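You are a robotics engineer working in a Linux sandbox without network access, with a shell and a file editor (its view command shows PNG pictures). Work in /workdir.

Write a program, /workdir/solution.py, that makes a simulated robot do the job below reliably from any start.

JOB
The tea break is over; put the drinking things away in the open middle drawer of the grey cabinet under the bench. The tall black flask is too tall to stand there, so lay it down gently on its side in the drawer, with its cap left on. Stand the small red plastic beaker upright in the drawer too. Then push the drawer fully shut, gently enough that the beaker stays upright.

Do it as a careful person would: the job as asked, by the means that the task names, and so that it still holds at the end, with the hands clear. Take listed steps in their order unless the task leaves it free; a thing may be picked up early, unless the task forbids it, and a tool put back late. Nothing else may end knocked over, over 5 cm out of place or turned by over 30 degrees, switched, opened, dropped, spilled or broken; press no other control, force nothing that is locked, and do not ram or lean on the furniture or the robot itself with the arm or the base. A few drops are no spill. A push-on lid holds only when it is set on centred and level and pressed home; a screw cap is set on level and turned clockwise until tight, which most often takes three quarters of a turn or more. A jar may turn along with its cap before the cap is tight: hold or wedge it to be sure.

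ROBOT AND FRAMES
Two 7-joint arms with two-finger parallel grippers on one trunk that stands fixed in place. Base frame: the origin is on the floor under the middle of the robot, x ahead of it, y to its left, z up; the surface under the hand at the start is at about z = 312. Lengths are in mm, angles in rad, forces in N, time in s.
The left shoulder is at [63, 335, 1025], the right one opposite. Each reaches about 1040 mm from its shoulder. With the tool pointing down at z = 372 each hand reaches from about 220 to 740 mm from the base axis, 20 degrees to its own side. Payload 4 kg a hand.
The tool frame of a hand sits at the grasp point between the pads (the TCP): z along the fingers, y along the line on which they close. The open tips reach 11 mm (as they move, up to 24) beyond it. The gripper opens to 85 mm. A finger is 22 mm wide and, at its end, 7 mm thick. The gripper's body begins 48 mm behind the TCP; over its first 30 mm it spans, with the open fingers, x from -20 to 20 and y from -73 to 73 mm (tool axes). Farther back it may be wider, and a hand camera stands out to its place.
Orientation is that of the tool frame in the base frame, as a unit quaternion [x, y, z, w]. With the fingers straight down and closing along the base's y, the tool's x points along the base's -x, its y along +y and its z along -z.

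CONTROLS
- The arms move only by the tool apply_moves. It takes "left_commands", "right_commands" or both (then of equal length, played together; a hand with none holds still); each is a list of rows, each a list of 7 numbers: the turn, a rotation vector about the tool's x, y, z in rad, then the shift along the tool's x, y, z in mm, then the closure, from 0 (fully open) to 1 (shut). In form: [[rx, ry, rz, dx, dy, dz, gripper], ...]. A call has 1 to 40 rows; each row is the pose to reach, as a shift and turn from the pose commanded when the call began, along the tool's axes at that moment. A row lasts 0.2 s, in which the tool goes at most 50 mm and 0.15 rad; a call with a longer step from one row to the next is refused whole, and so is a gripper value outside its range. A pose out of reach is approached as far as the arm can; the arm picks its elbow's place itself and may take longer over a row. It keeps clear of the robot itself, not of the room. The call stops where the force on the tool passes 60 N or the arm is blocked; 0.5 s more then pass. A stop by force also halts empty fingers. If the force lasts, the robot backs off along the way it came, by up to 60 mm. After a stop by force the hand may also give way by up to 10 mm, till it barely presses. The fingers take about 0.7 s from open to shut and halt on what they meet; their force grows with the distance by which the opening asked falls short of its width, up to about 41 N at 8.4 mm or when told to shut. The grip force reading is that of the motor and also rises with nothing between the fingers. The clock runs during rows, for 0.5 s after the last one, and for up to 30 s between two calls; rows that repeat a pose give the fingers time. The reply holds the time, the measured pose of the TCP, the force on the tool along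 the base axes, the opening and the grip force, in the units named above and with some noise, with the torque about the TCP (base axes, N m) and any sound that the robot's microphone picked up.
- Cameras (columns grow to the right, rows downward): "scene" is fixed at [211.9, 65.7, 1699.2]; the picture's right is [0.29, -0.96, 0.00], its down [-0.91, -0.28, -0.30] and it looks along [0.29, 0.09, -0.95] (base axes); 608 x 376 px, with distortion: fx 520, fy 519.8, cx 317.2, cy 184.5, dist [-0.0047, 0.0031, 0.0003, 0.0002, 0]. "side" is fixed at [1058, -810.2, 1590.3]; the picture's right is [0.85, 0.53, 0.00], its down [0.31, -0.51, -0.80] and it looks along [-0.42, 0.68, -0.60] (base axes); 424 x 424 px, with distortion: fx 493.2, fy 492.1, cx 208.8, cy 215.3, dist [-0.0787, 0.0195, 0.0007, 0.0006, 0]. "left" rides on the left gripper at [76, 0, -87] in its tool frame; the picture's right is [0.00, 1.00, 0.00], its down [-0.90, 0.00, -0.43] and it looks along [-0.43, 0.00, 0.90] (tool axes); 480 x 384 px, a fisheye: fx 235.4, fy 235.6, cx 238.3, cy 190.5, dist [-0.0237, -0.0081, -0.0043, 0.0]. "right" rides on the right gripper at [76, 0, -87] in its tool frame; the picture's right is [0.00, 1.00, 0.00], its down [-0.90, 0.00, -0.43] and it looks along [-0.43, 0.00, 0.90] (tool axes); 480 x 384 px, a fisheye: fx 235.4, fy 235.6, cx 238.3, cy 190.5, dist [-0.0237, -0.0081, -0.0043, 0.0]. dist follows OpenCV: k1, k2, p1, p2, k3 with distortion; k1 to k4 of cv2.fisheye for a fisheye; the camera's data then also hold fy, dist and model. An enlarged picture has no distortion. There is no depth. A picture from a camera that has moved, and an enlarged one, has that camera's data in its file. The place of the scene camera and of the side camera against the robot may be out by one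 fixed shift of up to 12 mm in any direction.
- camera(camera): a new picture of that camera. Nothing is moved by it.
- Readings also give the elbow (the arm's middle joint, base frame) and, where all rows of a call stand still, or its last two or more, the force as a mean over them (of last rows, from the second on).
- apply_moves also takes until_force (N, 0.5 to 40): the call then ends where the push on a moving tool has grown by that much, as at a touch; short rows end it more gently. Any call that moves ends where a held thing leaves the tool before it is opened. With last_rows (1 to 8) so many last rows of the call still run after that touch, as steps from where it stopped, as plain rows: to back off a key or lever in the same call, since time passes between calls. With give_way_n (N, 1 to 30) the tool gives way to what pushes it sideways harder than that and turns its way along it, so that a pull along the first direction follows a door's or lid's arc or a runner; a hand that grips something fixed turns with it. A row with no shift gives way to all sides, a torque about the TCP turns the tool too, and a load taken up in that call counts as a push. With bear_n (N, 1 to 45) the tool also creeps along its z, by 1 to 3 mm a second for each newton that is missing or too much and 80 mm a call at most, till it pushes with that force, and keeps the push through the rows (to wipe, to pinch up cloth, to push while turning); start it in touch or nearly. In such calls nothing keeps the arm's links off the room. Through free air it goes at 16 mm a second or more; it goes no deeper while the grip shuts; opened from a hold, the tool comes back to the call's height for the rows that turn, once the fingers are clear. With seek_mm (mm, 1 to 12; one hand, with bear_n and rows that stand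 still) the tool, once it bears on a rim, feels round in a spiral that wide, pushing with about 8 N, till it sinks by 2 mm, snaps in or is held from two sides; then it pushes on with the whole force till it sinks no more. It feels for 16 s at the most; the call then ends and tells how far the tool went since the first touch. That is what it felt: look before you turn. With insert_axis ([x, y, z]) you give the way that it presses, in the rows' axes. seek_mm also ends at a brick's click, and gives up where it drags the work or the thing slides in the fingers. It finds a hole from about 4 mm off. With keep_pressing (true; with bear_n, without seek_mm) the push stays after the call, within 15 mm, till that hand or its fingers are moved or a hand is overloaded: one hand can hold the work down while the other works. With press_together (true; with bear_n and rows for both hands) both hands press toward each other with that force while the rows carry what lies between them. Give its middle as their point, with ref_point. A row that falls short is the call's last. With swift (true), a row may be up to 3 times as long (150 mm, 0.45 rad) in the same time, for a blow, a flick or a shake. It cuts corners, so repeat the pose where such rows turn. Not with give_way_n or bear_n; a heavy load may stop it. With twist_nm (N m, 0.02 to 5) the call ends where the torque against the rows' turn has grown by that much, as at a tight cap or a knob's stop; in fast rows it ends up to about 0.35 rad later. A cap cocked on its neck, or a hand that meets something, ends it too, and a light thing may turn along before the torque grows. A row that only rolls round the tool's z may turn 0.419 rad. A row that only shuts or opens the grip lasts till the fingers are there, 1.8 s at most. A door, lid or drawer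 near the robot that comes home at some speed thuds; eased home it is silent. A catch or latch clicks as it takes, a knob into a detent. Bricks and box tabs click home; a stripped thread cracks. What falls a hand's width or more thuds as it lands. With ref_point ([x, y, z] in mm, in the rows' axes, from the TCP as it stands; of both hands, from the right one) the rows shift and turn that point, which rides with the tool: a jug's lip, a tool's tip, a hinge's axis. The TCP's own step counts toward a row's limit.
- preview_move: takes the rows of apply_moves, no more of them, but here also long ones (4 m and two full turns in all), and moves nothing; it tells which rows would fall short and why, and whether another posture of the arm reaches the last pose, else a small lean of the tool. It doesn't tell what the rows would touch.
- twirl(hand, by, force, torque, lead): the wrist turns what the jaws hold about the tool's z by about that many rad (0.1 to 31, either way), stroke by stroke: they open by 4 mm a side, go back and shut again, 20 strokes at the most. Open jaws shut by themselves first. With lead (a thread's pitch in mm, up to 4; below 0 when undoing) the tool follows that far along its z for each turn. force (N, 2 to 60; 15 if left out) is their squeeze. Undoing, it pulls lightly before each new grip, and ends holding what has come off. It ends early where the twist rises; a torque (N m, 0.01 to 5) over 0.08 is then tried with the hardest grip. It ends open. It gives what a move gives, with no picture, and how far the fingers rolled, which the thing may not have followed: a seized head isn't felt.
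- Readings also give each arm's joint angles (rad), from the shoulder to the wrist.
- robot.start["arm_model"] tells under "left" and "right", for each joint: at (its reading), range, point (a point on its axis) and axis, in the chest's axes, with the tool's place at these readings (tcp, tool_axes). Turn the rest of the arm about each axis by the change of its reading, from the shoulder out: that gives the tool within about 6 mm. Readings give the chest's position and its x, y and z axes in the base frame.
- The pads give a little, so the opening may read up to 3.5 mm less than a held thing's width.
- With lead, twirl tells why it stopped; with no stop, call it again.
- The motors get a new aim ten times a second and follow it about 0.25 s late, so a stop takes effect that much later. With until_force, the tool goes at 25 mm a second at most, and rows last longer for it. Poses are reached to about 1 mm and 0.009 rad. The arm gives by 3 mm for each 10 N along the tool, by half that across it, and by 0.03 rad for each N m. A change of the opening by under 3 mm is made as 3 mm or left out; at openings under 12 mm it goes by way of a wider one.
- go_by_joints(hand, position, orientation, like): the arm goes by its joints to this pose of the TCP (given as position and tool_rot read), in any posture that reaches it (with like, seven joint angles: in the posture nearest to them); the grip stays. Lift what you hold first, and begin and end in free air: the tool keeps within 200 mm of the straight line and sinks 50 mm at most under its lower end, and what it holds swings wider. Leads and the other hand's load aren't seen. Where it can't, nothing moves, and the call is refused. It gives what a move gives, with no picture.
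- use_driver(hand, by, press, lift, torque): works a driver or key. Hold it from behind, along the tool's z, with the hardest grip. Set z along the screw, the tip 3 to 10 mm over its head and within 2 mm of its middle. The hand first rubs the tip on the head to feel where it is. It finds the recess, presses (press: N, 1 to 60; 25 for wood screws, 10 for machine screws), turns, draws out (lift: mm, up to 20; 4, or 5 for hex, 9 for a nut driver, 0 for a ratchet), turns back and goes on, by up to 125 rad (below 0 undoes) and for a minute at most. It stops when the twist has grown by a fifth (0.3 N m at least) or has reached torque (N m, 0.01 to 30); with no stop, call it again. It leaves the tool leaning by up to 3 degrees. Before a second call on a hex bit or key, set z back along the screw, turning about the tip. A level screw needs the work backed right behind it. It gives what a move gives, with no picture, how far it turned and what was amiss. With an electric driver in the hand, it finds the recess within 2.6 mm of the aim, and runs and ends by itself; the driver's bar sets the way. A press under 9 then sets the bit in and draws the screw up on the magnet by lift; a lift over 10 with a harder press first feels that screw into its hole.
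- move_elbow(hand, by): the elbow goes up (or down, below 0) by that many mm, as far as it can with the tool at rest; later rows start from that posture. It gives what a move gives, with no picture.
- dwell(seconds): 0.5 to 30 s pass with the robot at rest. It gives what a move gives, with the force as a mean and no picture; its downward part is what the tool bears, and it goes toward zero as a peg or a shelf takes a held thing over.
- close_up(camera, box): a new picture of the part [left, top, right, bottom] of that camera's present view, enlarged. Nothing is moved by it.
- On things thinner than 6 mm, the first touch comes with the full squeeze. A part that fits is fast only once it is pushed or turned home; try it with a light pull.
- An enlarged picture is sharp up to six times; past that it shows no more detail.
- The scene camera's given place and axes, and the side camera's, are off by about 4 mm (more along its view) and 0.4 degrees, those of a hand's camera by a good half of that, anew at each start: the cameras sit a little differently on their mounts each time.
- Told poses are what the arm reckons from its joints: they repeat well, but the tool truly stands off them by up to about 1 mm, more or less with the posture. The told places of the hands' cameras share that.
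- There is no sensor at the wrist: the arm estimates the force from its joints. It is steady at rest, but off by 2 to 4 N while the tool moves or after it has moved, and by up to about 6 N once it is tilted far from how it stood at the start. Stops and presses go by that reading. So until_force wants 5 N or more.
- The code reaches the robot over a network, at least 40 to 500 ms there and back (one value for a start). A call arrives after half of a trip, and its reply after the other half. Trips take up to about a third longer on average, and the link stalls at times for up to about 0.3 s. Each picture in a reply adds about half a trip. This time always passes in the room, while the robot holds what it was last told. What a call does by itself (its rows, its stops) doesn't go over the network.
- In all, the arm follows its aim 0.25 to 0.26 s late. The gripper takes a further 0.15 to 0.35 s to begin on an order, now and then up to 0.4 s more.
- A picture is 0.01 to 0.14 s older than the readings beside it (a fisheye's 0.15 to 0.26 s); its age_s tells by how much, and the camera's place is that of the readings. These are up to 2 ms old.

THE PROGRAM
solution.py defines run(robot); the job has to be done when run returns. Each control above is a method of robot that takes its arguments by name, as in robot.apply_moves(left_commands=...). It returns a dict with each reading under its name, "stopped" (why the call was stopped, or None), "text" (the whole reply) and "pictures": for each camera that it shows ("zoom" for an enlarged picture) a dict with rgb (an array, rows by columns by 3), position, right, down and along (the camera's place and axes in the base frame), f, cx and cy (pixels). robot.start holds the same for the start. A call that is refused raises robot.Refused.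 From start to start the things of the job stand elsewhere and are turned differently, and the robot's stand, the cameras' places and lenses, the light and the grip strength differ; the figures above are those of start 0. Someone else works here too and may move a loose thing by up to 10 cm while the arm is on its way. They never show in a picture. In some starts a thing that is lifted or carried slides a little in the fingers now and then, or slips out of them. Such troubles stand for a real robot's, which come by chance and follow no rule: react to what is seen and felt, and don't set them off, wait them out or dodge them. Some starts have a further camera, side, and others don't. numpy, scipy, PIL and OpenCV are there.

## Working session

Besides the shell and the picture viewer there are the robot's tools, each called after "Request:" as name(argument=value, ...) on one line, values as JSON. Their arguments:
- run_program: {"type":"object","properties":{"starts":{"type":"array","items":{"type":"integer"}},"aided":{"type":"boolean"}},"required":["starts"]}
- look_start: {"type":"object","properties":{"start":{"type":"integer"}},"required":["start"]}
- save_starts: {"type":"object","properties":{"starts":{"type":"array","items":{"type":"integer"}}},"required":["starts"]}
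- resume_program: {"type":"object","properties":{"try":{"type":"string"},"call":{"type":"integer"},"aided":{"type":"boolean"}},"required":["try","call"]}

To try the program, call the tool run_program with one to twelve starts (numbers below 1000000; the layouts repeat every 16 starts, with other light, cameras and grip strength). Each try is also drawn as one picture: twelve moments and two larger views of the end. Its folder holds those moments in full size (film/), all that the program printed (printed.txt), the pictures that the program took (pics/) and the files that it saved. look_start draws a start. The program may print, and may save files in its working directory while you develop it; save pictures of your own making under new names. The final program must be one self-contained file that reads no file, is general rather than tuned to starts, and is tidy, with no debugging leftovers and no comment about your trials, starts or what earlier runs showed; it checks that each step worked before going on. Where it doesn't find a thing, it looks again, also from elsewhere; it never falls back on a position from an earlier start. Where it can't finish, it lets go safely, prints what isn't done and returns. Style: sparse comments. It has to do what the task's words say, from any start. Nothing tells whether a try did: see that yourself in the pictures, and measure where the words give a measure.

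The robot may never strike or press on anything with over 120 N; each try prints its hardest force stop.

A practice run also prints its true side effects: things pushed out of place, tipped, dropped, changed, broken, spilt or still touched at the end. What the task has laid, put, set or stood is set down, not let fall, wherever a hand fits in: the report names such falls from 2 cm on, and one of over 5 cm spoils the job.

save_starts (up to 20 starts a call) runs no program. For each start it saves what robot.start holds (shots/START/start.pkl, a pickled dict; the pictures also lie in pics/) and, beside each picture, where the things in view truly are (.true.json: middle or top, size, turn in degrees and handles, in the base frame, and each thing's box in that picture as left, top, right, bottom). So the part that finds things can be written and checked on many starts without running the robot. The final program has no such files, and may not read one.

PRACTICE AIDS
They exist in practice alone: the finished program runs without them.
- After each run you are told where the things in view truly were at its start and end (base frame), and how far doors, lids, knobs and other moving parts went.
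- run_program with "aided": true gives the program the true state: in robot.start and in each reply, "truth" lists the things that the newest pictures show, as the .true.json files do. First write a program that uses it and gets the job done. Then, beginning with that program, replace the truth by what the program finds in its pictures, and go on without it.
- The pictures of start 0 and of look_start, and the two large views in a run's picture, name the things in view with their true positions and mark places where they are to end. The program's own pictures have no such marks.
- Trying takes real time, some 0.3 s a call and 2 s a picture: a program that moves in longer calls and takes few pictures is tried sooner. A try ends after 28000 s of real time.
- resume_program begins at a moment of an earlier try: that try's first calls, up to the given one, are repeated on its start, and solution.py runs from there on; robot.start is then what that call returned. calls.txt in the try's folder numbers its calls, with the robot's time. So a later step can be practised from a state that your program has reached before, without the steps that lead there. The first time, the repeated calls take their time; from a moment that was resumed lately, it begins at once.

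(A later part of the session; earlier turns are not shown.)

```bash
cd /workdir; cat src/d_see.py
```

```text
# ---------------------------------------------------------------- seeing

class View:
    """One picture with its camera. Its layers are brightness, redness and the distance to the robot."""

    def __init__(self, picture, robot_balls, hand_eye=None):
        self.picture, self.on_hand = picture, hand_eye is not None
        self.eye = hand_eye if self.on_hand else np.array(picture["position"], float)
        self.axes = np.array([picture["right"], picture["down"], picture["along"]], float).T
        self.fisheye = picture.get("model") == "fisheye"
        rgb = cv2.GaussianBlur(np.asarray(picture["rgb"], np.float32), (0, 0), 0.7)
        cover = np.full(rgb.shape[:2], 1e5, np.float32)
        if self.fisheye:
            rows, columns = np.indices(cover.shape)
            cover[np.hypot(columns - picture["cx"], rows - picture["cy"]) > picture["f"]] = 0
        rgb /= rgb[cover > 0].mean() + 10
        rays = robot_balls[:, :3] - self.eye
        distances = np.linalg.norm(rays, axis=1)
        for k in np.argsort(-distances):
            radius = robot_balls[k, 3] + 0.01 * distances[k]
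            if distances[k] > 1.1 * radius and rays[k] @ self.axes[:, 2] > 0.3 * radius:
                half = np.arcsin(radius / distances[k])
                cone = heading(np.linspace(0, 2 * np.pi, 24), half - np.pi / 2) @ frame(rays[k], (0.6, 0.48, 0.64)).T
                outline = np.clip(np.column_stack(self.project(self.eye + 100 * cone)[:2]), -9000, 9000)
                mask = cv2.fillPoly(np.zeros(cover.shape, np.uint8), [outline.round().astype(np.int32)], 1)
                cover[(mask > 0) & (cover > 0)] = distances[k]
        self.layers = np.dstack([rgb.mean(2), rgb[..., 0] - rgb[..., 1:].max(2), 1 / (cover + 1)])

    def error(self, point):
        """How far the camera's data may misplace a point."""
        distance = np.linalg.norm(point - self.eye)
        return 1.5 + 0.005 * distance if self.on_hand else 10 + 0.007 * distance

    def project(self, points):
        """Columns, rows and distances."""
        picture = self.picture
        x, y, z = np.moveaxis(((points - self.eye) @ self.axes).astype(np.float32), -1, 0)
        off = np.hypot(x, y) + 1e-6
        k1, k2, k3, _, k5 = map(float, [*picture.get("dist", ()), 0, 0, 0, 0, 0][:5])
        r = np.arctan2(off, z) if self.fisheye else off / np.maximum(z, 1)
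        square = np.minimum(r * r, 1.5)
        scale = r / off * (1 + square * (k1 + square * (k2 + square * (k3 if self.fisheye else k5))))
        return (float(picture["cx"]) + float(picture["f"]) * scale * x,
                float(picture["cy"]) + float(picture.get("fy", picture["f"])) * scale * y, np.hypot(off, z))

    def read(self, columns, rows, distances):
        """Brightness, redness, and whether the robot leaves these spots in sight."""
        maps = (np.float32(part).reshape(len(part), -1) for part in (columns, rows))
        values = cv2.remap(self.layers, *maps, cv2.INTER_LINEAR, borderValue=(0, 0, 1)).reshape(*columns.shape, 3)
        return values[..., 0], values[..., 1], values[..., 2] * distances < 1

    def beside(self, curves, reach):
        """What shows left and right of each piece of the curves, and the pieces' lengths in the picture."""
        u, v, distances = self.project(curves)
        du, dv, distances = np.diff(u), np.diff(v), distances[..., 1:]
        u, v, length = u[..., 1:] - du / 2, v[..., 1:] - dv / 2, np.hypot(du, dv) + 1e-3
        step = np.maximum(reach * float(self.picture["f"]) / distances, 1.2) / length
        return (self.read(u + dv * step, v - du * step, distances),
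                self.read(u - dv * step, v + du * step, distances), length)


def soft(contrast, scale):
    return contrast / (np.abs(contrast) + scale)


def climb(score, guess, spread, reaches, rng, count=120):
    """Random search round a guess; reach tells the score how far off an edge may still lie."""
    guess, spread = np.array(guess, float), np.array(spread, float)
    for reach in np.geomspace(*reaches, 10):
        trials = guess + spread * rng.normal(size=(count, len(guess)))
        best = trials[np.argsort(-score(trials, float(reach)))[:count // 10]]
        guess, spread = best.mean(0), 0.4 * spread + 0.6 * best.std(0)
    return guess


def peaks(spots, values, apart, count):
    """Indices of the best values whose spots lie apart."""
    found, values = [], values.copy()
    while len(found) < count and values.max() > -1e9:
        found.append(values.argmax())
        values[np.linalg.norm(spots - spots[found[-1]], axis=1) < apart] = -np.inf
    return found


def grid(*ranges):
    return np.stack(np.meshgrid(*ranges, indexing="ij"), -1).reshape(-1, len(ranges)).astype(float)


# Straight pieces of one half of the open gripper's outline as its camera sees it, in the tool frame.
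GRIPPER = np.array([
    [(11, -48.4, 8.3), (11, -43.2, 9.1)], [(11, -43.2, 9.1), (-11, -43.2, 14.1)],
    [(-11, -43.2, 14.1), (-11, -43.2, -24.6)], [(19.4, -31.2, -47.1), (19.4, -20.3, -60.2)],
    [(3.3, -17.1, -44.4), (3.6, -9.6, -44.4)], [(3.6, -9.6, -44.4), (-0.6, 0, -44.4)],
])


def fit_mount(shots, rng):
    """Where a hand's camera sits in the tool frame, from (picture, tool axes) with the fingers open."""
    lines = np.linspace(*np.vstack([GRIPPER, GRIPPER * (1, -1, 1)]).transpose(1, 0, 2), 7, axis=1)
    views = [View(picture, np.zeros((0, 4)), rot @ MOUNT) for picture, rot in shots]
    spread = np.array([2.0, 2.0, 3.0])

    def score(trials, reach):
        total = -0.005 * ((trials / spread) ** 2).sum(1)
        for view, (_, rot) in zip(views, shots):
            left, right, _ = view.beside((lines - trials[:, None, None]) @ rot.T, reach)
            total += np.abs(soft(left[0] - right[0], 0.2).mean(2)).mean(1)
        return total

    return MOUNT + climb(score, np.zeros(3), 1.5 * spread, (3.0, 0.5), rng)


def contours(thing, feet, axes, eye):
    """Closed curves with their inside on the left, for many places: the silhouette, then the rings."""
    eye_height = ((eye - feet) * axes).sum(1, keepdims=True)
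    toward = eye - feet - eye_height * axes
    eye_radius = np.linalg.norm(toward, axis=1, keepdims=True) + 1e-6
    basis = np.stack([toward / eye_radius, np.cross(axes, toward / eye_radius), axes], 1)

    def curve(height, radius, angle):
        own = np.broadcast_arrays(radius * np.cos(angle), radius * np.sin(angle), height)
        return feet[:, None] + np.stack(own, -1) @ basis

    h, r = np.array(thing.outline, float).T
    grazing = np.arccos(np.clip((r[:-1] + np.diff(r) / np.diff(h) * (eye_height - h[:-1])) / eye_radius, -1, 1))
    corners = np.hstack([np.pi * (eye_height < h[0]), np.repeat(grazing, 2, 1), np.pi * (eye_height > h[-1])])
    pieces = np.full(2 * len(h) - 1, 1)
    pieces[[0, -1]], pieces[1::2] = 5, np.diff(h) // 14 + 1
    steps = np.interp(np.arange(pieces.sum() + 1), np.r_[0, pieces.cumsum()], np.arange(2 * len(h)))
    blend = np.maximum(0, 1 - np.abs(steps - np.arange(2 * len(h))[:, None]))
    blend = np.hstack([blend, blend[:, -2::-1]])
    sign = np.where(np.arange(blend.shape[1]) < len(steps), 1, -1)
    curves = [curve(np.repeat(h, 2) @ blend, np.repeat(r, 2) @ blend, corners @ blend * sign)]
    circle = np.linspace(0, 2 * np.pi, 25)
    return curves + [curve(height, radius, circle * np.sign(eye_height - height)) for height, radius, _, _ in thing.rings]


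def match(thing, view, feet, axes, reach):
    """How well the thing would fit the picture at each place, and which share of it is in sight."""
    fits = []
    cues = [(1, 0)] + [ring[2:] for ring in thing.rings]
    for curve, (redder, brighter) in zip(contours(thing, feet, axes, view.eye), cues):
        (light, red, inside), (light_out, red_out, outside), length = view.beside(curve, reach)
        if thing is FLASK:
            deeper = view.beside(curve, max(reach, 9.0))[0][0]
            fit = soft(light_out - light, 0.15) * np.clip(1.6 - 2 * deeper, 0, 1)
        else:
            fit = (redder * soft(red - red_out, 0.2) + brighter * min(1, 3 / reach) * soft(light - light_out, 0.3)) * 1.25
        weight = np.sqrt(length)
        shown = weight * (inside & outside)
        fits.append(((fit * shown).sum(1) / (shown + 0.1 * weight).sum(1), shown.sum(1) / weight.sum(1)))
    fit, shown = np.mean(fits, 0)
    if thing is BEAKER:
        _, red, inside = view.read(*view.project(curve - 0.4 * (curve - curve.mean(1, keepdims=True))))
        fit = fit * np.clip(4 * (red * inside).sum(1) / (inside.sum(1) + 0.1), 0, 1)
    return fit, shown


def fit_place(thing, views, place, spread, reach, rng, axes=np.eye(3)):
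    """The place near this one that fits the pictures best, and how well.

    spread gives the shifts along and the turns round axes that are tried.
    """
    middle = place.foot + place.axis * thing.height / 2
    shares = np.array([match(thing, view, place.foot[None], place.axis[None], reach)[1][0] for view in views])
    weights = (shares > 0.2) * shares / np.array([view.error(middle) for view in views]) ** 2
    if not weights.any():
        return place, 0.0
    weights = weights / weights.sum()

    def places(trials):
        ways = turn(trials[:, 3:] @ axes.T) @ place.axis
        return middle + trials[:, :3] @ axes.T - ways * thing.height / 2, ways

    def score(trials, reach):
        feet, ways = places(trials)
        return sum(weight * match(thing, view, feet, ways, max(reach, 0.4 * view.error(middle)))[0]
                   for view, weight in zip(views, weights) if weight > 0.02)

    ends = np.array([climb(score, np.zeros(6), spread, (first, 1.0), rng) for first in (reach, reach / 3)])
    fits = score(ends, 2.0)
    return Place(*(part[fits.argmax()] for part in places(ends))), float(fits.max())


def resting_places(thing, room, in_drawer, standing):
    """A grid of places for the thing on the bench or on the drawer's floor."""
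    step = 9 if standing else 13
    if in_drawer:
        spots = grid(np.arange(INNER_FRONT + 30 - room.gap, 0, step), np.arange(-135, 140, step), [DRAWER_Z])
    else:
        spots = grid(np.arange(BENCH_EDGE, 380, step), np.arange(-80, 720, step), [BENCH_Z])
    spots = room.to_base(spots)
    if standing:
        return spots, np.tile(UP, (len(spots), 1))
    slope = (thing.radius - thing.outline[0][1]) / thing.height
    ways = np.tile(heading(np.radians(np.arange(0, 360, 12)) + room.yaw, -slope), (len(spots), 1))
    middles = np.repeat(spots, 30, 0) + UP * (thing.radius + thing.outline[0][1]) / 2
    return middles - ways * thing.height / 2, ways


def search(thing, views, room, in_drawer, standing, rng, hint=None):
    """The best place of this kind, and how well it fits."""
    feet, axes = resting_places(thing, room, in_drawer, standing)
    values = np.zeros(len(feet))
    for view, part in product(views, np.array_split(np.arange(len(feet)), len(feet) // 2000 + 1)):
        fit, shown = match(thing, view, feet[part], axes[part], 8.0 if standing and view.on_hand else 12.0)
        values[part] += fit * np.sqrt(shown)
    guesses = [Place(feet[k], axes[k]) for k in peaks(feet, values, 30, 3)] + [hint] * (hint is not None)
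    spread = (7, 7, 0, 0, 0, 0 if standing else 0.1)
    return max((fit_place(thing, views, guess, spread, 10.0, rng) for guess in guesses), key=lambda found: found[1])


# Straight edges: their ends in the room frame, how surely their left side is the brighter one when
# seen from their right and from their left, and how far the two shades reach. The first
# RIDING of them move with the drawer, and their x counts from its front.
OUTER_HALF = INNER_HALF + WALL
RIDING = 9
EDGES = [
    ((20, -OUTER_HALF, WALL_TOP), (330, -OUTER_HALF, WALL_TOP), 1, 1, 20),
    ((330, OUTER_HALF, WALL_TOP), (20, OUTER_HALF, WALL_TOP), 1, 1, 20),
    ((330, -INNER_HALF, WALL_TOP), (35, -INNER_HALF, WALL_TOP), 0.8, 0.5, 5),
    ((35, INNER_HALF, WALL_TOP), (330, INNER_HALF, WALL_TOP), 0.8, 0.5, 5),
    ((0, PANEL_HALF, PANEL_TOP), (0, -PANEL_HALF, PANEL_TOP), 1, 0.8, 20),
    ((PANEL, -PANEL_HALF, PANEL_TOP), (PANEL, PANEL_HALF, PANEL_TOP), 1, 0, 8),
    ((INNER_FRONT, -INNER_HALF, WALL_TOP), (INNER_FRONT, INNER_HALF, WALL_TOP), 0.6, 0, 5),
    ((0, -PANEL_HALF, PANEL_TOP), (PANEL, -PANEL_HALF, PANEL_TOP), 0.7, 0.5, 12),
    ((PANEL, PANEL_HALF, PANEL_TOP), (0, PANEL_HALF, PANEL_TOP), 0.7, 0.5, 12),
    ((0, -160, PANEL_TOP + 3), (0, 160, PANEL_TOP + 3), 0, 0.8, 20),
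    ((0, -210, 470), (0, -210, 595), 0.7, 0.7, 20),
    ((0, 210, 595), (0, 210, 470), 0.7, 0.7, 20),
] + [((BENCH_EDGE, y, BENCH_Z), (BENCH_EDGE, y - 300, BENCH_Z), 0.7, -0.5, 12) for y in (200, 500, 800)]
PIVOT = 200.0  # a trial room is x, y, yaw and gap, with x and y taken this far behind the drawer's front


def match_room(view, trials, reach):
    """How well the edges would fit the picture for each trial room, and which share of them is in sight."""
    starts, ends, from_right, from_left, margins = (np.array(column) for column in zip(*EDGES))
    points = np.tile(np.linspace(starts, ends, 11, axis=1) - (PIVOT, 0, 0), (len(trials), 1, 1, 1))
    points[:, RIDING:, :, 0] += trials[:, 3, None, None]
    points = points @ turn(-UP * trials[:, 2:3])[:, None] + (trials[:, :3] * (1, 1, 0))[:, None, None]
    side = np.cross(points[:, :, 1] - points[:, :, 0], view.eye - points[:, :, 0])[..., 2]
    left, right, _ = view.beside(points, np.minimum(reach, margins)[:, None])
    weights = np.where(side > 0, from_left, from_right)[..., None] * (left[2] & right[2])
    return (soft(left[0] - right[0], 0.2) * weights).mean((1, 2)), np.abs(weights).mean((1, 2))


def trial_room(x, y, yaw, gap):
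    return Room(*((x, y) + (gap - PIVOT) * heading(yaw)[:2]), yaw, gap)


def fit_room(views, room, spread, rng):
    """The room near this one that fits the pictures best, and how well."""
    pivot = room.to_base((PIVOT - room.gap, 0, WALL_TOP))
    errors = np.array([view.error(pivot) for view in views])
    weights = errors ** -2 / (errors ** -2).sum()

    def score(trials, reach):
        return sum(weight * match_room(view, trials, max(reach, 0.4 * error))[0]
                   for view, weight, error in zip(views, weights, errors))

    scale = np.array([1, 1, 0.003, 1.5])
    best = climb(score, (*pivot[:2], room.yaw, room.gap), spread * scale, (spread, 3.0), rng)
    # Parallel edges are easily mistaken for each other, so slide the drawer's front, then the cabinet's face.
    for way in ((*heading(best[2])[:2], 0, -1), (0, 0, 0, 1)):
        trials = best + np.outer(np.arange(-3.5 * spread, 3.5 * spread, 2), way)
        votes = sum(maximum_filter1d(match_room(view, trials, 3.0)[0], int(error / 4) * 2 + 1)
                    for view, error in zip(views, errors))
        best = trials[(votes + score(trials, 3.0)).argmax()]
    best = climb(score, best, 2.5 * scale, (3.0, 2.0), rng)
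    shown = weights @ [match_room(view, best[None], 3.0)[1][0] for view in views]
    return trial_room(*best), float(score(best[None], 3.0)[0] / (shown + 0.1))


def search_room(views, rng):
    """Looks for a bright patch of the drawer's size, then for the edges round it."""
    spots = grid(np.arange(0, 1101, 25), np.arange(-1000, 1001, 25), [DRAWER_Z + 40])
    probes = np.vstack([radius * heading(np.arange(12) * np.pi / 6) for radius in (60, 130, 310)])
    values = np.zeros(len(spots))
    for view in views:
        light, _, shown = view.read(*view.project(spots[:, None] + probes))
        light = np.log(light + 0.3) * shown
        inner, outer = (light[:, part].sum(1) / (shown[:, part].sum(1) + 0.01) for part in (slice(24), slice(24, 36)))
        values += (inner - outer) * shown[:, :24].mean(1) * shown[:, 24:].mean(1)
    found = []
    for k in peaks(spots, values, 150, 4):
        trials = grid(np.arange(-75, 76, 25), np.arange(-75, 76, 25), np.arange(72) * np.pi / 36, [390])
        trials[:, :2] += spots[k, :2]
        fits = sum(match_room(view, trials, 16.0)[0] for view in views)
        for best in trials[peaks(heading(trials[:, 2]), fits, 0.5, 2)]:
            gaps = grid(*best[:3, None], np.arange(300, 461, 8))
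            best = gaps[sum(match_room(view, gaps, 12.0)[0] for view in views).argmax()]
            found.append(fit_room(views, trial_room(*best), 12.0, rng))
    return max(found, key=lambda room: room[1])
```

```bash
cd /workdir; cat src/e_job0.py
```

```text
# ---------------------------------------------------------------- the job
import time, pickle
np.set_printoptions(precision=2,suppress=True,linewidth=250,legacy='1.25')
STANDOFF = 130.0
LIFT = 50.0
DESCENT = 250.0


class Job:
    def __init__(self, robot):
        self.robot, self.state = robot, robot.start
        self.arms = {hand: Arm(robot.start, hand) for hand in HANDS}
        self.closure = dict.fromkeys(HANDS, 0.0)
        self.rng = np.random.default_rng(0)
        self.room = None
        self.places = {}
        self.parking = {}
        self.booked = {}
        self.active = None
        self.log = []
        self.tag = None
        self.truth = {t['name']: t for t in robot.start['truth']}

    def call(self, name, **arguments):
        reply = getattr(self.robot, name)(**arguments)
        if "left_position" in reply:
            self.state = reply
            if reply['stopped'] or reply.get('heard'):
                print('  ', len(self.log), name, reply['clock'], str(reply['stopped'])[:110], reply.get('heard'))
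        for t in reply.get('truth', []):
            self.truth[t['name']] = t
        keep = ('black flask', 'red beaker', 'flask cap', 'middle grey cabinet drawer', 'middle grey cabinet drawer inside')
        self.log.append(dict(name=name, args=arguments, tag=self.tag, pictures=reply.get('pictures'), text=reply.get('text') if reply.get('stopped') or reply.get('heard') else None,
                             state={k: v for k, v in self.state.items() if k not in ('pictures', 'truth', 'text', 'arm_model')},
                             truth={t['name']: t for t in reply.get('truth', []) if t['name'] in keep}))
        return reply

    def snap(self, tag, *cams):
        self.tag = tag
        for c in cams:
            self.call('camera', camera=c)
        self.tag = None

    def joints(self, hand):
        return np.array(self.state[hand + "_joint angles"])

    def pose(self, hand):
        return np.array(self.state[hand + "_position"]), Rotation.from_quat(self.state[hand + "_tool_rot"]).as_matrix()

    def width(self, hand):
        return self.state[hand + "_width"]

    def space(self, hand, skip=None, grow=0.0, parked=False):
        other = self.arms[HANDS[hand == "left"]]
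        q = self.parking[other.hand] if parked else self.joints(other.hand)
        centres, radii, _ = other.balls(q[None], hand_balls(85))
        balls = [np.vstack([np.column_stack([centres[0], radii]), other.post()]) + (0, 0, 0, 15)]
        balls += [thing_balls(thing, place, grow * (place.foot[2] > WALL_TOP))
                  for thing, place in ((t, self.places.get(t.name)) for t in (FLASK, BEAKER))
                  if place is not None and thing is not skip]
        return Space(self.arms[hand], self.room, np.vstack(balls))

    def glide(self, hand, poses, step=25.0, **options):
        """Straight moves through these tool poses, by at most step a row."""
        rows, last = [], self.pose(hand)
        for p, rot in poses:
            spin = rotvec(last[1].T @ rot)
            count = int(max(np.linalg.norm(p - last[0]) / step, np.linalg.norm(spin) / 0.06)) + 1
            rows += [(last[0] + s * (p - last[0]), last[1] @ turn(s * spin)) for s in np.arange(1, count + 1) / count]
            last = p, rot
        for first in range(0, len(rows), 40):
            p0, rot0 = self.pose(hand)
            commands = [[*rotvec(rot0.T @ rot).tolist(), *(rot0.T @ (p - p0)).tolist(), self.closure[hand]]
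                        for p, rot in rows[first:first + 40]]
            stopped = self.call("apply_moves", **{hand + "_commands": commands}, **options)["stopped"]
            if stopped:
                return stopped
        return None

    def shift(self, hand, by, step=25.0, **options):
        p, rot = self.pose(hand)
        return self.glide(hand, [(p + by, rot)], step, **options)

    def grip(self, hand, closure):
        self.closure[hand] = closure
        self.call("apply_moves", **{hand + "_commands": [[0, 0, 0, 0, 0, 0, closure]] * 3})

    def travel(self, hand, goals, thing=None, held=None):
        arm = self.arms[hand]
        balls = hand_balls(self.width(hand))
        upright = None
        if thing:
            balls = np.vstack([balls, thing_balls(thing, held)])
            upright = held.axis, -0.2 if thing is FLASK else 0.9
        space = self.space(hand, thing, 20)
        for goal in goals[:6]:
            t = time.process_time()
            route = plan_route(space, self.joints(hand), goal.entry, balls, self.rng, upright)
            if route is not None:
                break
        else:
            raise Setback("no clear way")
        for a, b in zip(route, route[1:]):
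            count = int(np.max(np.abs(b - a) / (0.6, 0.6, 0.7, 0.7, 0.9, 0.9, 1.6))) + 1
            for q in np.linspace(a, b, count + 1)[1:]:
                ps, rots = arm.forward(np.linspace(self.joints(hand), q, 5)[1:])[:2]
                try:
                    stopped = self.call("go_by_joints", hand=hand, position=ps[-1].tolist(), like=q.tolist(),
                                        orientation=Rotation.from_matrix(rots[-1]).as_quat().tolist())["stopped"]
                except self.robot.Refused:
                    stopped = self.glide(hand, zip(ps, rots))
                    print('REFUSED', hand, rots[-1][2], self.joints(hand) - q)
                if stopped:
                    raise Setback(stopped)
                if thing and not thing.held_width[0] < self.width(hand) < thing.held_width[1]:
                    raise Setback("lost")
        return goal

    def plan_parking(self, hand):
        arm = self.arms[hand]
        target = self.room.to_base((100, 230, BENCH_Z))
        count = 600
        eyes = self.rng.uniform((250, 580, 1280), (340, 660, 1380), (count, 3)) * (1, arm.side, 1)
        aside = self.rng.uniform(-1, 1, (count, 3)) * (0.45, 0.2, 0)
        rots = frame(target - eyes, heading(self.rng.uniform(-np.pi, np.pi, count))) @ turn(aside + (0, 0.1, 0))
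        ps = eyes - rots @ (76, 0, -87)
        return plan_strokes(self.space(hand), self.joints(hand), [(ps, rots)], hand_balls(85), self.rng, 1 + rots[:, 2, 2], tries=1200)

    def use(self, hand):
        other = HANDS[hand == "left"]
        if self.active == other:
            self.travel(other, [Stroke(0, other, 0, None, self.parking[other])])
        self.active = hand

    def see(self, thing, hand=None):
        self.snap('see_' + thing.name, hand or "scene")
        t = self.truth['black flask' if thing is FLASK else 'red beaker']
        if t['tilt'] > 10:
            raise Setback('toppled')
        self.places[thing.name] = Place(np.array([*t['centre'][:2], t['foot_top_z'][0]]), UP)
        return self.places[thing.name]

    def plan_rest(self, hand, thing, held, near, parked=False):
        """Ways down into the drawer with the held thing."""
        other = BEAKER if thing is FLASK else FLASK
        taken = [thing_balls(other, place) for place in (self.places[other.name], self.booked.get(other.name)) if place]
        ps, rots, costs = rest_options(thing, held, self.room, np.vstack(taken))
        path = [(ps + UP * h, rots) for h in np.linspace(0, DESCENT, 6)]
        balls = hand_balls(85 if thing is FLASK else 36)
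        return plan_strokes(self.space(hand, thing, parked=parked), near, path, balls, self.rng, costs, tries=1200)

    def plan_pick(self, thing):
        """The best way to hold the thing, and ways to pick it up so, from which it can be put down."""
        place = self.places[thing.name]
        balls = hand_balls(85 if thing is FLASK else 36)
        best = None
        for (extra, held), hand in product(grasps(thing, place.axis[2] > 0.7), HANDS):
            if best and extra + 2 > best[0][0].cost:
                break
            ps, rots = pick_options(held, place)
            path = [(ps + UP * LIFT, rots)] + [(ps - rots[..., 2] * d, rots) for d in np.linspace(0, STANDOFF, 4)]
            extra += 0.5 * (self.active not in (hand, None))
            picks = plan_strokes(self.space(hand, thing, parked=True), self.joints(hand), path, balls, self.rng, extra, tries=1000)
            rests = picks and self.plan_rest(hand, thing, held, None, True)
            if not rests:
                continue
            ends, costs = np.array([r.entry for r in rests]), np.array([r.cost for r in rests])
            totals = [costs + pick.cost + 0.5 * travel_cost(ends, pick.entry) for pick in picks]
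            order = np.argsort([total.min() for total in totals])
            if not best or totals[order[0]].min() < best[0][0].cost:
                best = [picks[i]._replace(cost=totals[i].min()) for i in order], held, rests[totals[order[0]].argmin()]
        if not best:
            raise Setback("out of reach")
        return best

    def pick(self, thing):
        place = self.see(thing)
        if thing is FLASK:
            _, held, rest = self.plan_pick(BEAKER)
            self.booked[BEAKER.name] = Place(rest.pose[0] + rest.pose[1] @ held.foot, UP)
        picks, held, _ = self.plan_pick(thing)
        hand = picks[0].hand
        self.use(hand)
        self.grip(hand, 0.0 if thing is FLASK else 0.58)
        rot = self.travel(hand, picks).pose[1]
        reach = -rot @ held.foot
        for standoff in (60, 0, 0):
            seen = self.see(thing, hand)
            if np.linalg.norm(seen.foot - place.foot) > 20:
                self.shift(hand, -rot[:, 2] * 60)
                raise Setback("moved")
            self.glide(hand, [(seen.foot + reach - standoff * rot[:, 2], rot)], 15)
        self.grip(hand, 1.0)
        p, rot = self.pose(hand)
        held = Place((seen.foot - p) @ rot, seen.axis @ rot)
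        self.shift(hand, UP * LIFT, 10)
        self.snap('lifted_' + thing.name, hand)
        self.inhand('lifted', hand, thing, held)
        if not thing.held_width[0] < self.width(hand) < thing.held_width[1]:
            raise Setback("lost")
        return hand, held

    def inhand(self, tag, hand, thing, held):
        t = self.truth['black flask' if thing is FLASK else 'red beaker']
        p, rot = self.pose(hand)
        mid = held.foot + held.axis * t['size'][2] / 2 if thing is BEAKER else held.foot + held.axis * 131.5
        print(tag, thing.name, hand, 'off', ((np.array(t['centre']) - p) @ rot - mid).round(0), 'tilt', t['tilt'], round(np.degrees(np.arccos(np.clip((rot @ held.axis)[2], -1, 1)))), 'w', self.width(hand))

    def put(self, hand, thing, held):
        rest = self.travel(hand, self.plan_rest(hand, thing, held, self.joints(hand)), thing, held)
        ps, rots, k = [rest.pose[0]], [rest.pose[1]], 0
        self.snap('above_' + thing.name, hand)
        self.inhand('above', hand, thing, held)
        self.glide(hand, [(ps[k] + 45 * UP, rots[k])], 15)
        self.snap('low_' + thing.name, hand)
        self.inhand('low', hand, thing, held)
        self.glide(hand, [(ps[k] - 10 * UP, rots[k])], 1.5, until_force=7)
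        print('down', self.pose(hand)[0] - ps[k])
        self.snap('down_' + thing.name, hand)
        self.grip(hand, 0.0 if thing is FLASK else 0.65)
        self.shift(hand, UP * DESCENT, 15)
        self.snap('put_' + thing.name, hand, 'scene')
        t = self.truth['black flask' if thing is FLASK else 'red beaker']
        print('put', t['tilt'], (t['centre'] - (ps[k] + rots[k] @ (held.foot + held.axis * thing.height / 2))) @ self.room.axes)
        self.places[thing.name] = Place(ps[k] + rots[k] @ held.foot, rots[k] @ held.axis)

    def shut(self):
        room = self.room
        spots, firsts, lasts, costs = push_options(room, self.rng)
        gaps = [*np.linspace(0, room.gap, 9), room.gap + 60]
        path = [push_pose(room, spots, firsts, lasts, gap) for gap in gaps]
        gaps[-1] = room.gap
        balls = hand_balls(0)
        balls = balls[balls[:, 2] < -10]
        ranked = []
        for hand in HANDS:
            ranked += plan_strokes(self.space(hand, parked=True), self.joints(hand), path, balls, self.rng,
                                   costs + 0.7 * (hand != self.active), gaps, 4000)
        ranked.sort(key=lambda s: s.cost)
        hand = ranked[0].hand
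        self.use(hand)
        self.grip(hand, 1.0)
        k = self.travel(hand, [s for s in ranked if s.hand == hand]).option
        def at(gap):
            p, rot = push_pose(room, spots[k, None], firsts[k, None], lasts[k, None], gap)
            return p[0], rot[0]
        self.snap('prepush', hand, 'scene')
        self.glide(hand, [at(room.gap + 15)], 10)
        for gap in (300, 200, 100, 60, 40, 30, 20, 10):
            self.glide(hand, [at(gap)], 5)
        self.glide(hand, [at(-15)], 1, until_force=12)
        print('end', room.to_room(self.pose(hand)[0]) - room.to_room(at(0)[0]))
        self.glide(hand, [at(40), at(120)], 15)
        self.snap('shut', hand, 'scene')

    def work(self):
        t = self.truth['middle grey cabinet drawer inside']
        yaw = np.radians(t['yaw'] + 90)
        self.room = Room(*(np.array(t['top']) + 136 * heading(yaw))[:2], yaw, 400.0)
        for hand in HANDS:
            self.shift(hand, UP * (1210 - self.pose(hand)[0][2]))
        for hand in HANDS:
            self.parking[hand] = self.travel(hand, self.plan_parking(hand)).entry
        print('parked', self.parking)
        self.snap('parked', 'scene', 'left', 'right')
        for thing in (FLASK, BEAKER):
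            t = self.truth['black flask' if thing is FLASK else 'red beaker']
            self.places[thing.name] = Place(np.array([*t['centre'][:2], t['foot_top_z'][0]]), UP)
        for thing in (FLASK, BEAKER):
            for _ in range(3):
                try:
                    hand, held = self.pick(thing)
                    self.put(hand, thing, held)
                    break
                except Setback as e:
                    print('SETBACK', e)
                    if str(e) != 'moved':
                        self.snap('lost', 'scene', 'left', 'right')
                        print([self.truth[n] for n in ('black flask', 'red beaker')])
                        return
        self.shut()


def run(robot):
    job = Job(robot)
    try:
        job.work()
    finally:
        pickle.dump(dict(start=robot.start, log=job.log), open('log.pkl', 'wb'))
```

View /workdir/start0/pics/000_scene.png

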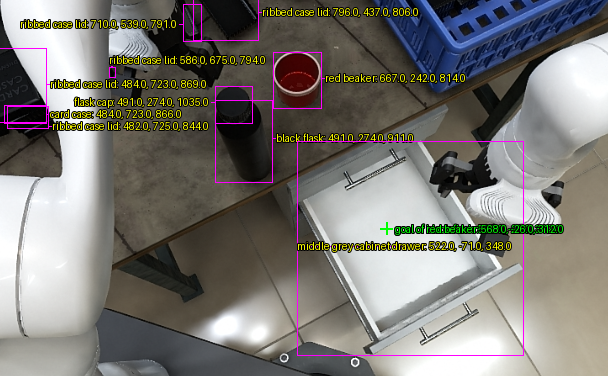

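```bash
cd /workdir; cat dev/per.py dev/data.py dev/t_things.py dev/t_hand.py dev/t_room.py; ls runs; ls runs/009_start20 runs/009_start20/pics | head -60
```

```text
from data import *
import types,sys,time
np.set_printoptions(precision=2,suppress=True,linewidth=250,legacy='1.25')
S=types.ModuleType('S'); exec('\n\n'.join(open(f'/workdir/src/{n}.py').read() for n in('a_head','b_arm','c_plan','d_see')),S.__dict__)
def robot_balls(start,state):
    out=[]
    for h in S.HANDS:
        arm=S.Arm(start,h); c,r,_=arm.balls(np.array([state[h+'_joint angles']]),S.hand_balls(state[h+'_width']))
        tcp=arm.forward(np.array([state[h+'_joint angles']]))[0][0]
        c[0,10:]+=np.array(state[h+'_position'])-tcp
        out+=[np.column_stack([c[0],r]),arm.post()]
    return np.vstack(out)
def pose(st,c): return np.array(st[c+'_position']),Rot.from_quat(st[c+'_tool_rot']).as_matrix()
NOB=np.zeros((0,4))
def mounts(d):
    if 'mount' not in d:
        d['mount']={}
        for h in S.HANDS:
            shots=[(d['start']['pictures'][h],pose(d['start'],h)[1])]+[(p,pose(e['state'],h)[1]) for k,e,c,p in list(pics(d,None,(h,)))[:2] if e['state'][h+'_width']>84]
            d['mount'][h]=S.fit_mount(shots,np.random.default_rng(0))
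    return d['mount']
def view(d,e,p):
    c=e['args']['camera']
    return S.View(p,robot_balls(d['start'],e['state']),pose(e['state'],c)[0]+pose(e['state'],c)[1]@mounts(d)[c] if c in S.HANDS else None)
def start_views(st,cams=('scene','left','right','side')):
    d=dict(start=st,log=[]); return [view(d,dict(args=dict(camera=c),state=st),p) for c,p in st['pictures'].items() if c in cams]
def truth_at(d,k,name):
    for e in [d['log'][k]]+d['log'][k+1:k+3]+d['log'][:k][::-1]:
        if name in e['truth']: return e['truth'][name]
    return next(t for t in d['start']['truth'] if t['name']==name)
def place_of(d,k,thing):
    t=truth_at(d,k,'black flask' if thing is S.FLASK else 'red beaker'); c=np.array(t['centre'])
    if thing is S.FLASK and t['tilt']>20:
        cap=d['log'][k]['truth'].get('flask cap')
        ax=S.unit(np.array(cap['centre'])-c) if cap else None
        return None if ax is None else S.Place(c-ax*131.5,ax)
    return S.Place(c-S.UP*t['size'][2]/2,S.UP)
def room_of(start):
    t=next(t for t in start['truth'] if t['name']=='middle grey cabinet drawer inside'); yaw=np.radians(t['yaw']+90)
    return S.Room(*(np.array(t['top'])+136*S.heading(yaw))[:2],yaw,400.)
def show(v,items,s=1,g=0.6,mask=True):
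    im=bright(v.picture['rgb'],g).copy()
    if mask:
        m=v.layers[...,2]>1e-4; im[m]=(im[m]*0.7+(0,0,70)).astype(np.uint8)
    im=cv2.resize(im,None,fx=s,fy=s,interpolation=cv2.INTER_CUBIC)
    for thing,pl,col in items:
        if pl is None: continue
        for c in S.contours(thing,pl.foot[None],pl.axis[None],v.eye):
            uv=(np.column_stack(v.project(c[0])[:2])+.5)*s-.5
            cv2.polylines(im,[np.round(np.clip(uv,-1e4,1e4)*16).astype(np.int32)],False,col,1,cv2.LINE_AA,4)
    return im
from lib import *
import os
def runs(pattern='*'):
    return sorted(p[:-8] for p in glob.glob(f'/workdir/runs/{pattern}/log.pkl'))
def log(path): return pickle.load(open(path+'/log.pkl','rb'))
def pics(d,tag=None,cam=None):
    for k,e in enumerate(d['log']):
        if e['pictures'] and (tag is None or e['tag']==tag):
            for c,p in e['pictures'].items():
                if cam is None or c in cam: yield k,e,c,p
def sheet(ims,n,out='m.png',s=1):
    ims=[cv2.resize(i,None,fx=s,fy=s,interpolation=cv2.INTER_AREA) if s!=1 else i for i in ims]
    w=max(i.shape[1] for i in ims); h=max(i.shape[0] for i in ims)
    m=np.zeros((h*((len(ims)+n-1)//n),w*n,3),np.uint8)
    for k,i in enumerate(ims): m[(k//n)*h:(k//n)*h+i.shape[0],(k%n)*w:(k%n)*w+i.shape[1]]=i if i.ndim==3 else i[...,None]
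    Image.fromarray(m).save('/workdir/dev/'+out)
def bright(rgb,g=0.6): return (255*(rgb/255.)**g).astype(np.uint8)
from per import *
rng=np.random.default_rng(0)
R={}
for r in runs(sys.argv[1]):
    d=log(r); rm=room_of(d['start'])
    def test(name,T,L,drawer,standing,ax=None):
        k=L[-1][0]; V=[view(d,e,p) for _,e,c,p in L]; tr=place_of(d,k,T)
        if tr is None: return
        t=time.time(); pl,f=S.search(T,V,rm,drawer,standing,rng)
        e=(pl.foot+pl.axis*T.height/2-tr.foot-tr.axis*T.height/2)@(rm.axes if ax is None else ax); ang=np.degrees(np.arccos(min(1,pl.axis@tr.axis)))
        R.setdefault((T.name,name),[]).append([np.linalg.norm(e),ang,f,time.time()-t,*e])
        if np.linalg.norm(e)>(22 if 'scene only' in name else 8) or ang>6: print(r[-10:],T.name,name,e,round(ang),round(f,2))
    for T in(S.FLASK,S.BEAKER):
        test('parked',T,list(pics(d,'parked')),False,True)
        test('scene only',T,list(pics(d,'parked',('scene',))),False,True)
        L=list(pics(d,'see_'+T.name,S.HANDS))
        for j,x in enumerate(L[-3:]): test(f'near{j}',T,[x],False,True,pose(x[1]['state'],x[2])[1])
        L=list(pics(d,'put_'+T.name))
        if L: test('put',T,L,True,T is S.BEAKER); test('put scene only',T,L[1:],True,T is S.BEAKER)
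for k,v in R.items():
    v=np.array(v); print(k,len(v),'err med/max',np.median(v[:,0]).round(1),v[:,0].max().round(1),'ang',v[:,1].max().round(1),'fit min/med',v[:,2].min().round(2),np.median(v[:,2]).round(2),'t',v[:,3].mean().round(1),'bias',np.median(v[:,4:],0).round(1),'std',v[:,4:].std(0).round(1))
from per import *
rng=np.random.default_rng(0); R={}
for r in runs(sys.argv[1]):
    d=log(r)
    for T,spread in((S.FLASK,(7,1.5,5,0,.06,.01)),(S.BEAKER,(3,1.5,5,.02,.07,0))):
        L=list(pics(d,'see_'+T.name,S.HANDS))
        if not L: continue
        k,e,c,p=L[-1]; P,Rt=pose(e['state'],c); tr=place_of(d,k,T); held=S.Place((tr.foot-P)@Rt,tr.axis@Rt)
        for tag in('lifted','above','low'):
            for k,e,c,p in pics(d,tag+'_'+T.name):
                P,Rt=pose(e['state'],c); v=view(d,e,p); t=truth_at(d,k,'black flask' if T is S.FLASK else 'red beaker')
                pl,f=S.fit_place(T,[v],S.Place(P+Rt@held.foot,Rt@held.axis),spread,6.,rng,Rt)
                mid=pl.foot+pl.axis*t['size'][2]/2; tilt=np.degrees(np.arccos(pl.axis[2]))
                row=[*((mid-t['centre'])@Rt),tilt-t['tilt'],f]; R.setdefault((T.name,tag),[]).append(row)
                if np.abs(row[:4]).max()>5: print(r[-7:],T.name,tag,np.round(row,2))
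for k,v in R.items(): v=np.array(v); print(k,len(v),'med',np.median(v,0),'std',v.std(0),'minfit',v[:,4].min().round(2))
from per import *
rng=np.random.default_rng(0)
def err(r,rm): return np.r_[rm.to_room(r.to_base((-r.gap,0,0)))[:2]+(400,0),rm.to_room(r.origin)[:2],np.degrees((r.yaw-rm.yaw+np.pi)%(2*np.pi)-np.pi)]
if __name__=='__main__':
  for cams in sys.argv[1:]:
    E=[]
    for i in list(range(32))+[1000,5003,77771,999999]:
        st=start(i); st['truth']=list(truth(i).values()); rm=room_of(st); b=robot_balls(st,st)
        V=start_views(st,cams)
        r,f=S.search_room(V,rng); e=err(r,rm); E.append([*e,f])
        if np.abs(e).max()>(9 if 'right' in cams else 25): print(' ',i,e,round(f,2))
    E=np.array(E); print(cams,'median',np.median(E,0),'mad',1.48*np.median(np.abs(E-np.median(E,0)),0),'minfit',E[:,-1].min().round(2))
003_start13
004_start13
005_start15
006_start0
006_start11
007_start17
007_start18
007_start19
007_start20
007_start21
007_start22
008_start18
009_start18
009_start20
009_start21
009_start22
009_start23
009_start24
009_start25
009_start26
runs/009_start20:
calls.txt
film
film.png
log.pkl
pics
printed.txt
solution.py

runs/009_start20/pics:
000_left.json
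000_left.png
000_right.json
000_right.png
000_scene.json
000_scene.png
000_side.json
000_side.png
012_scene.json
012_scene.png
013_left.json
013_left.png
014_right.json
014_right.png
015_scene.json
015_scene.png
024_right.json
024_right.png
026_right.json
026_right.png
029_right.json
029_right.png
034_right.json
034_right.png
039_right.json
039_right.png
042_right.json
042_right.png
045_right.json
045_right.png
049_right.json
049_right.png
050_scene.json
050_scene.png
051_scene.json
051_scene.png
064_left.json
064_left.png
066_left.json
066_left.png
069_left.json
069_left.png
074_left.json
074_left.png
079_left.json
079_left.png
082_left.json
082_left.png
085_left.json
085_left.png
```

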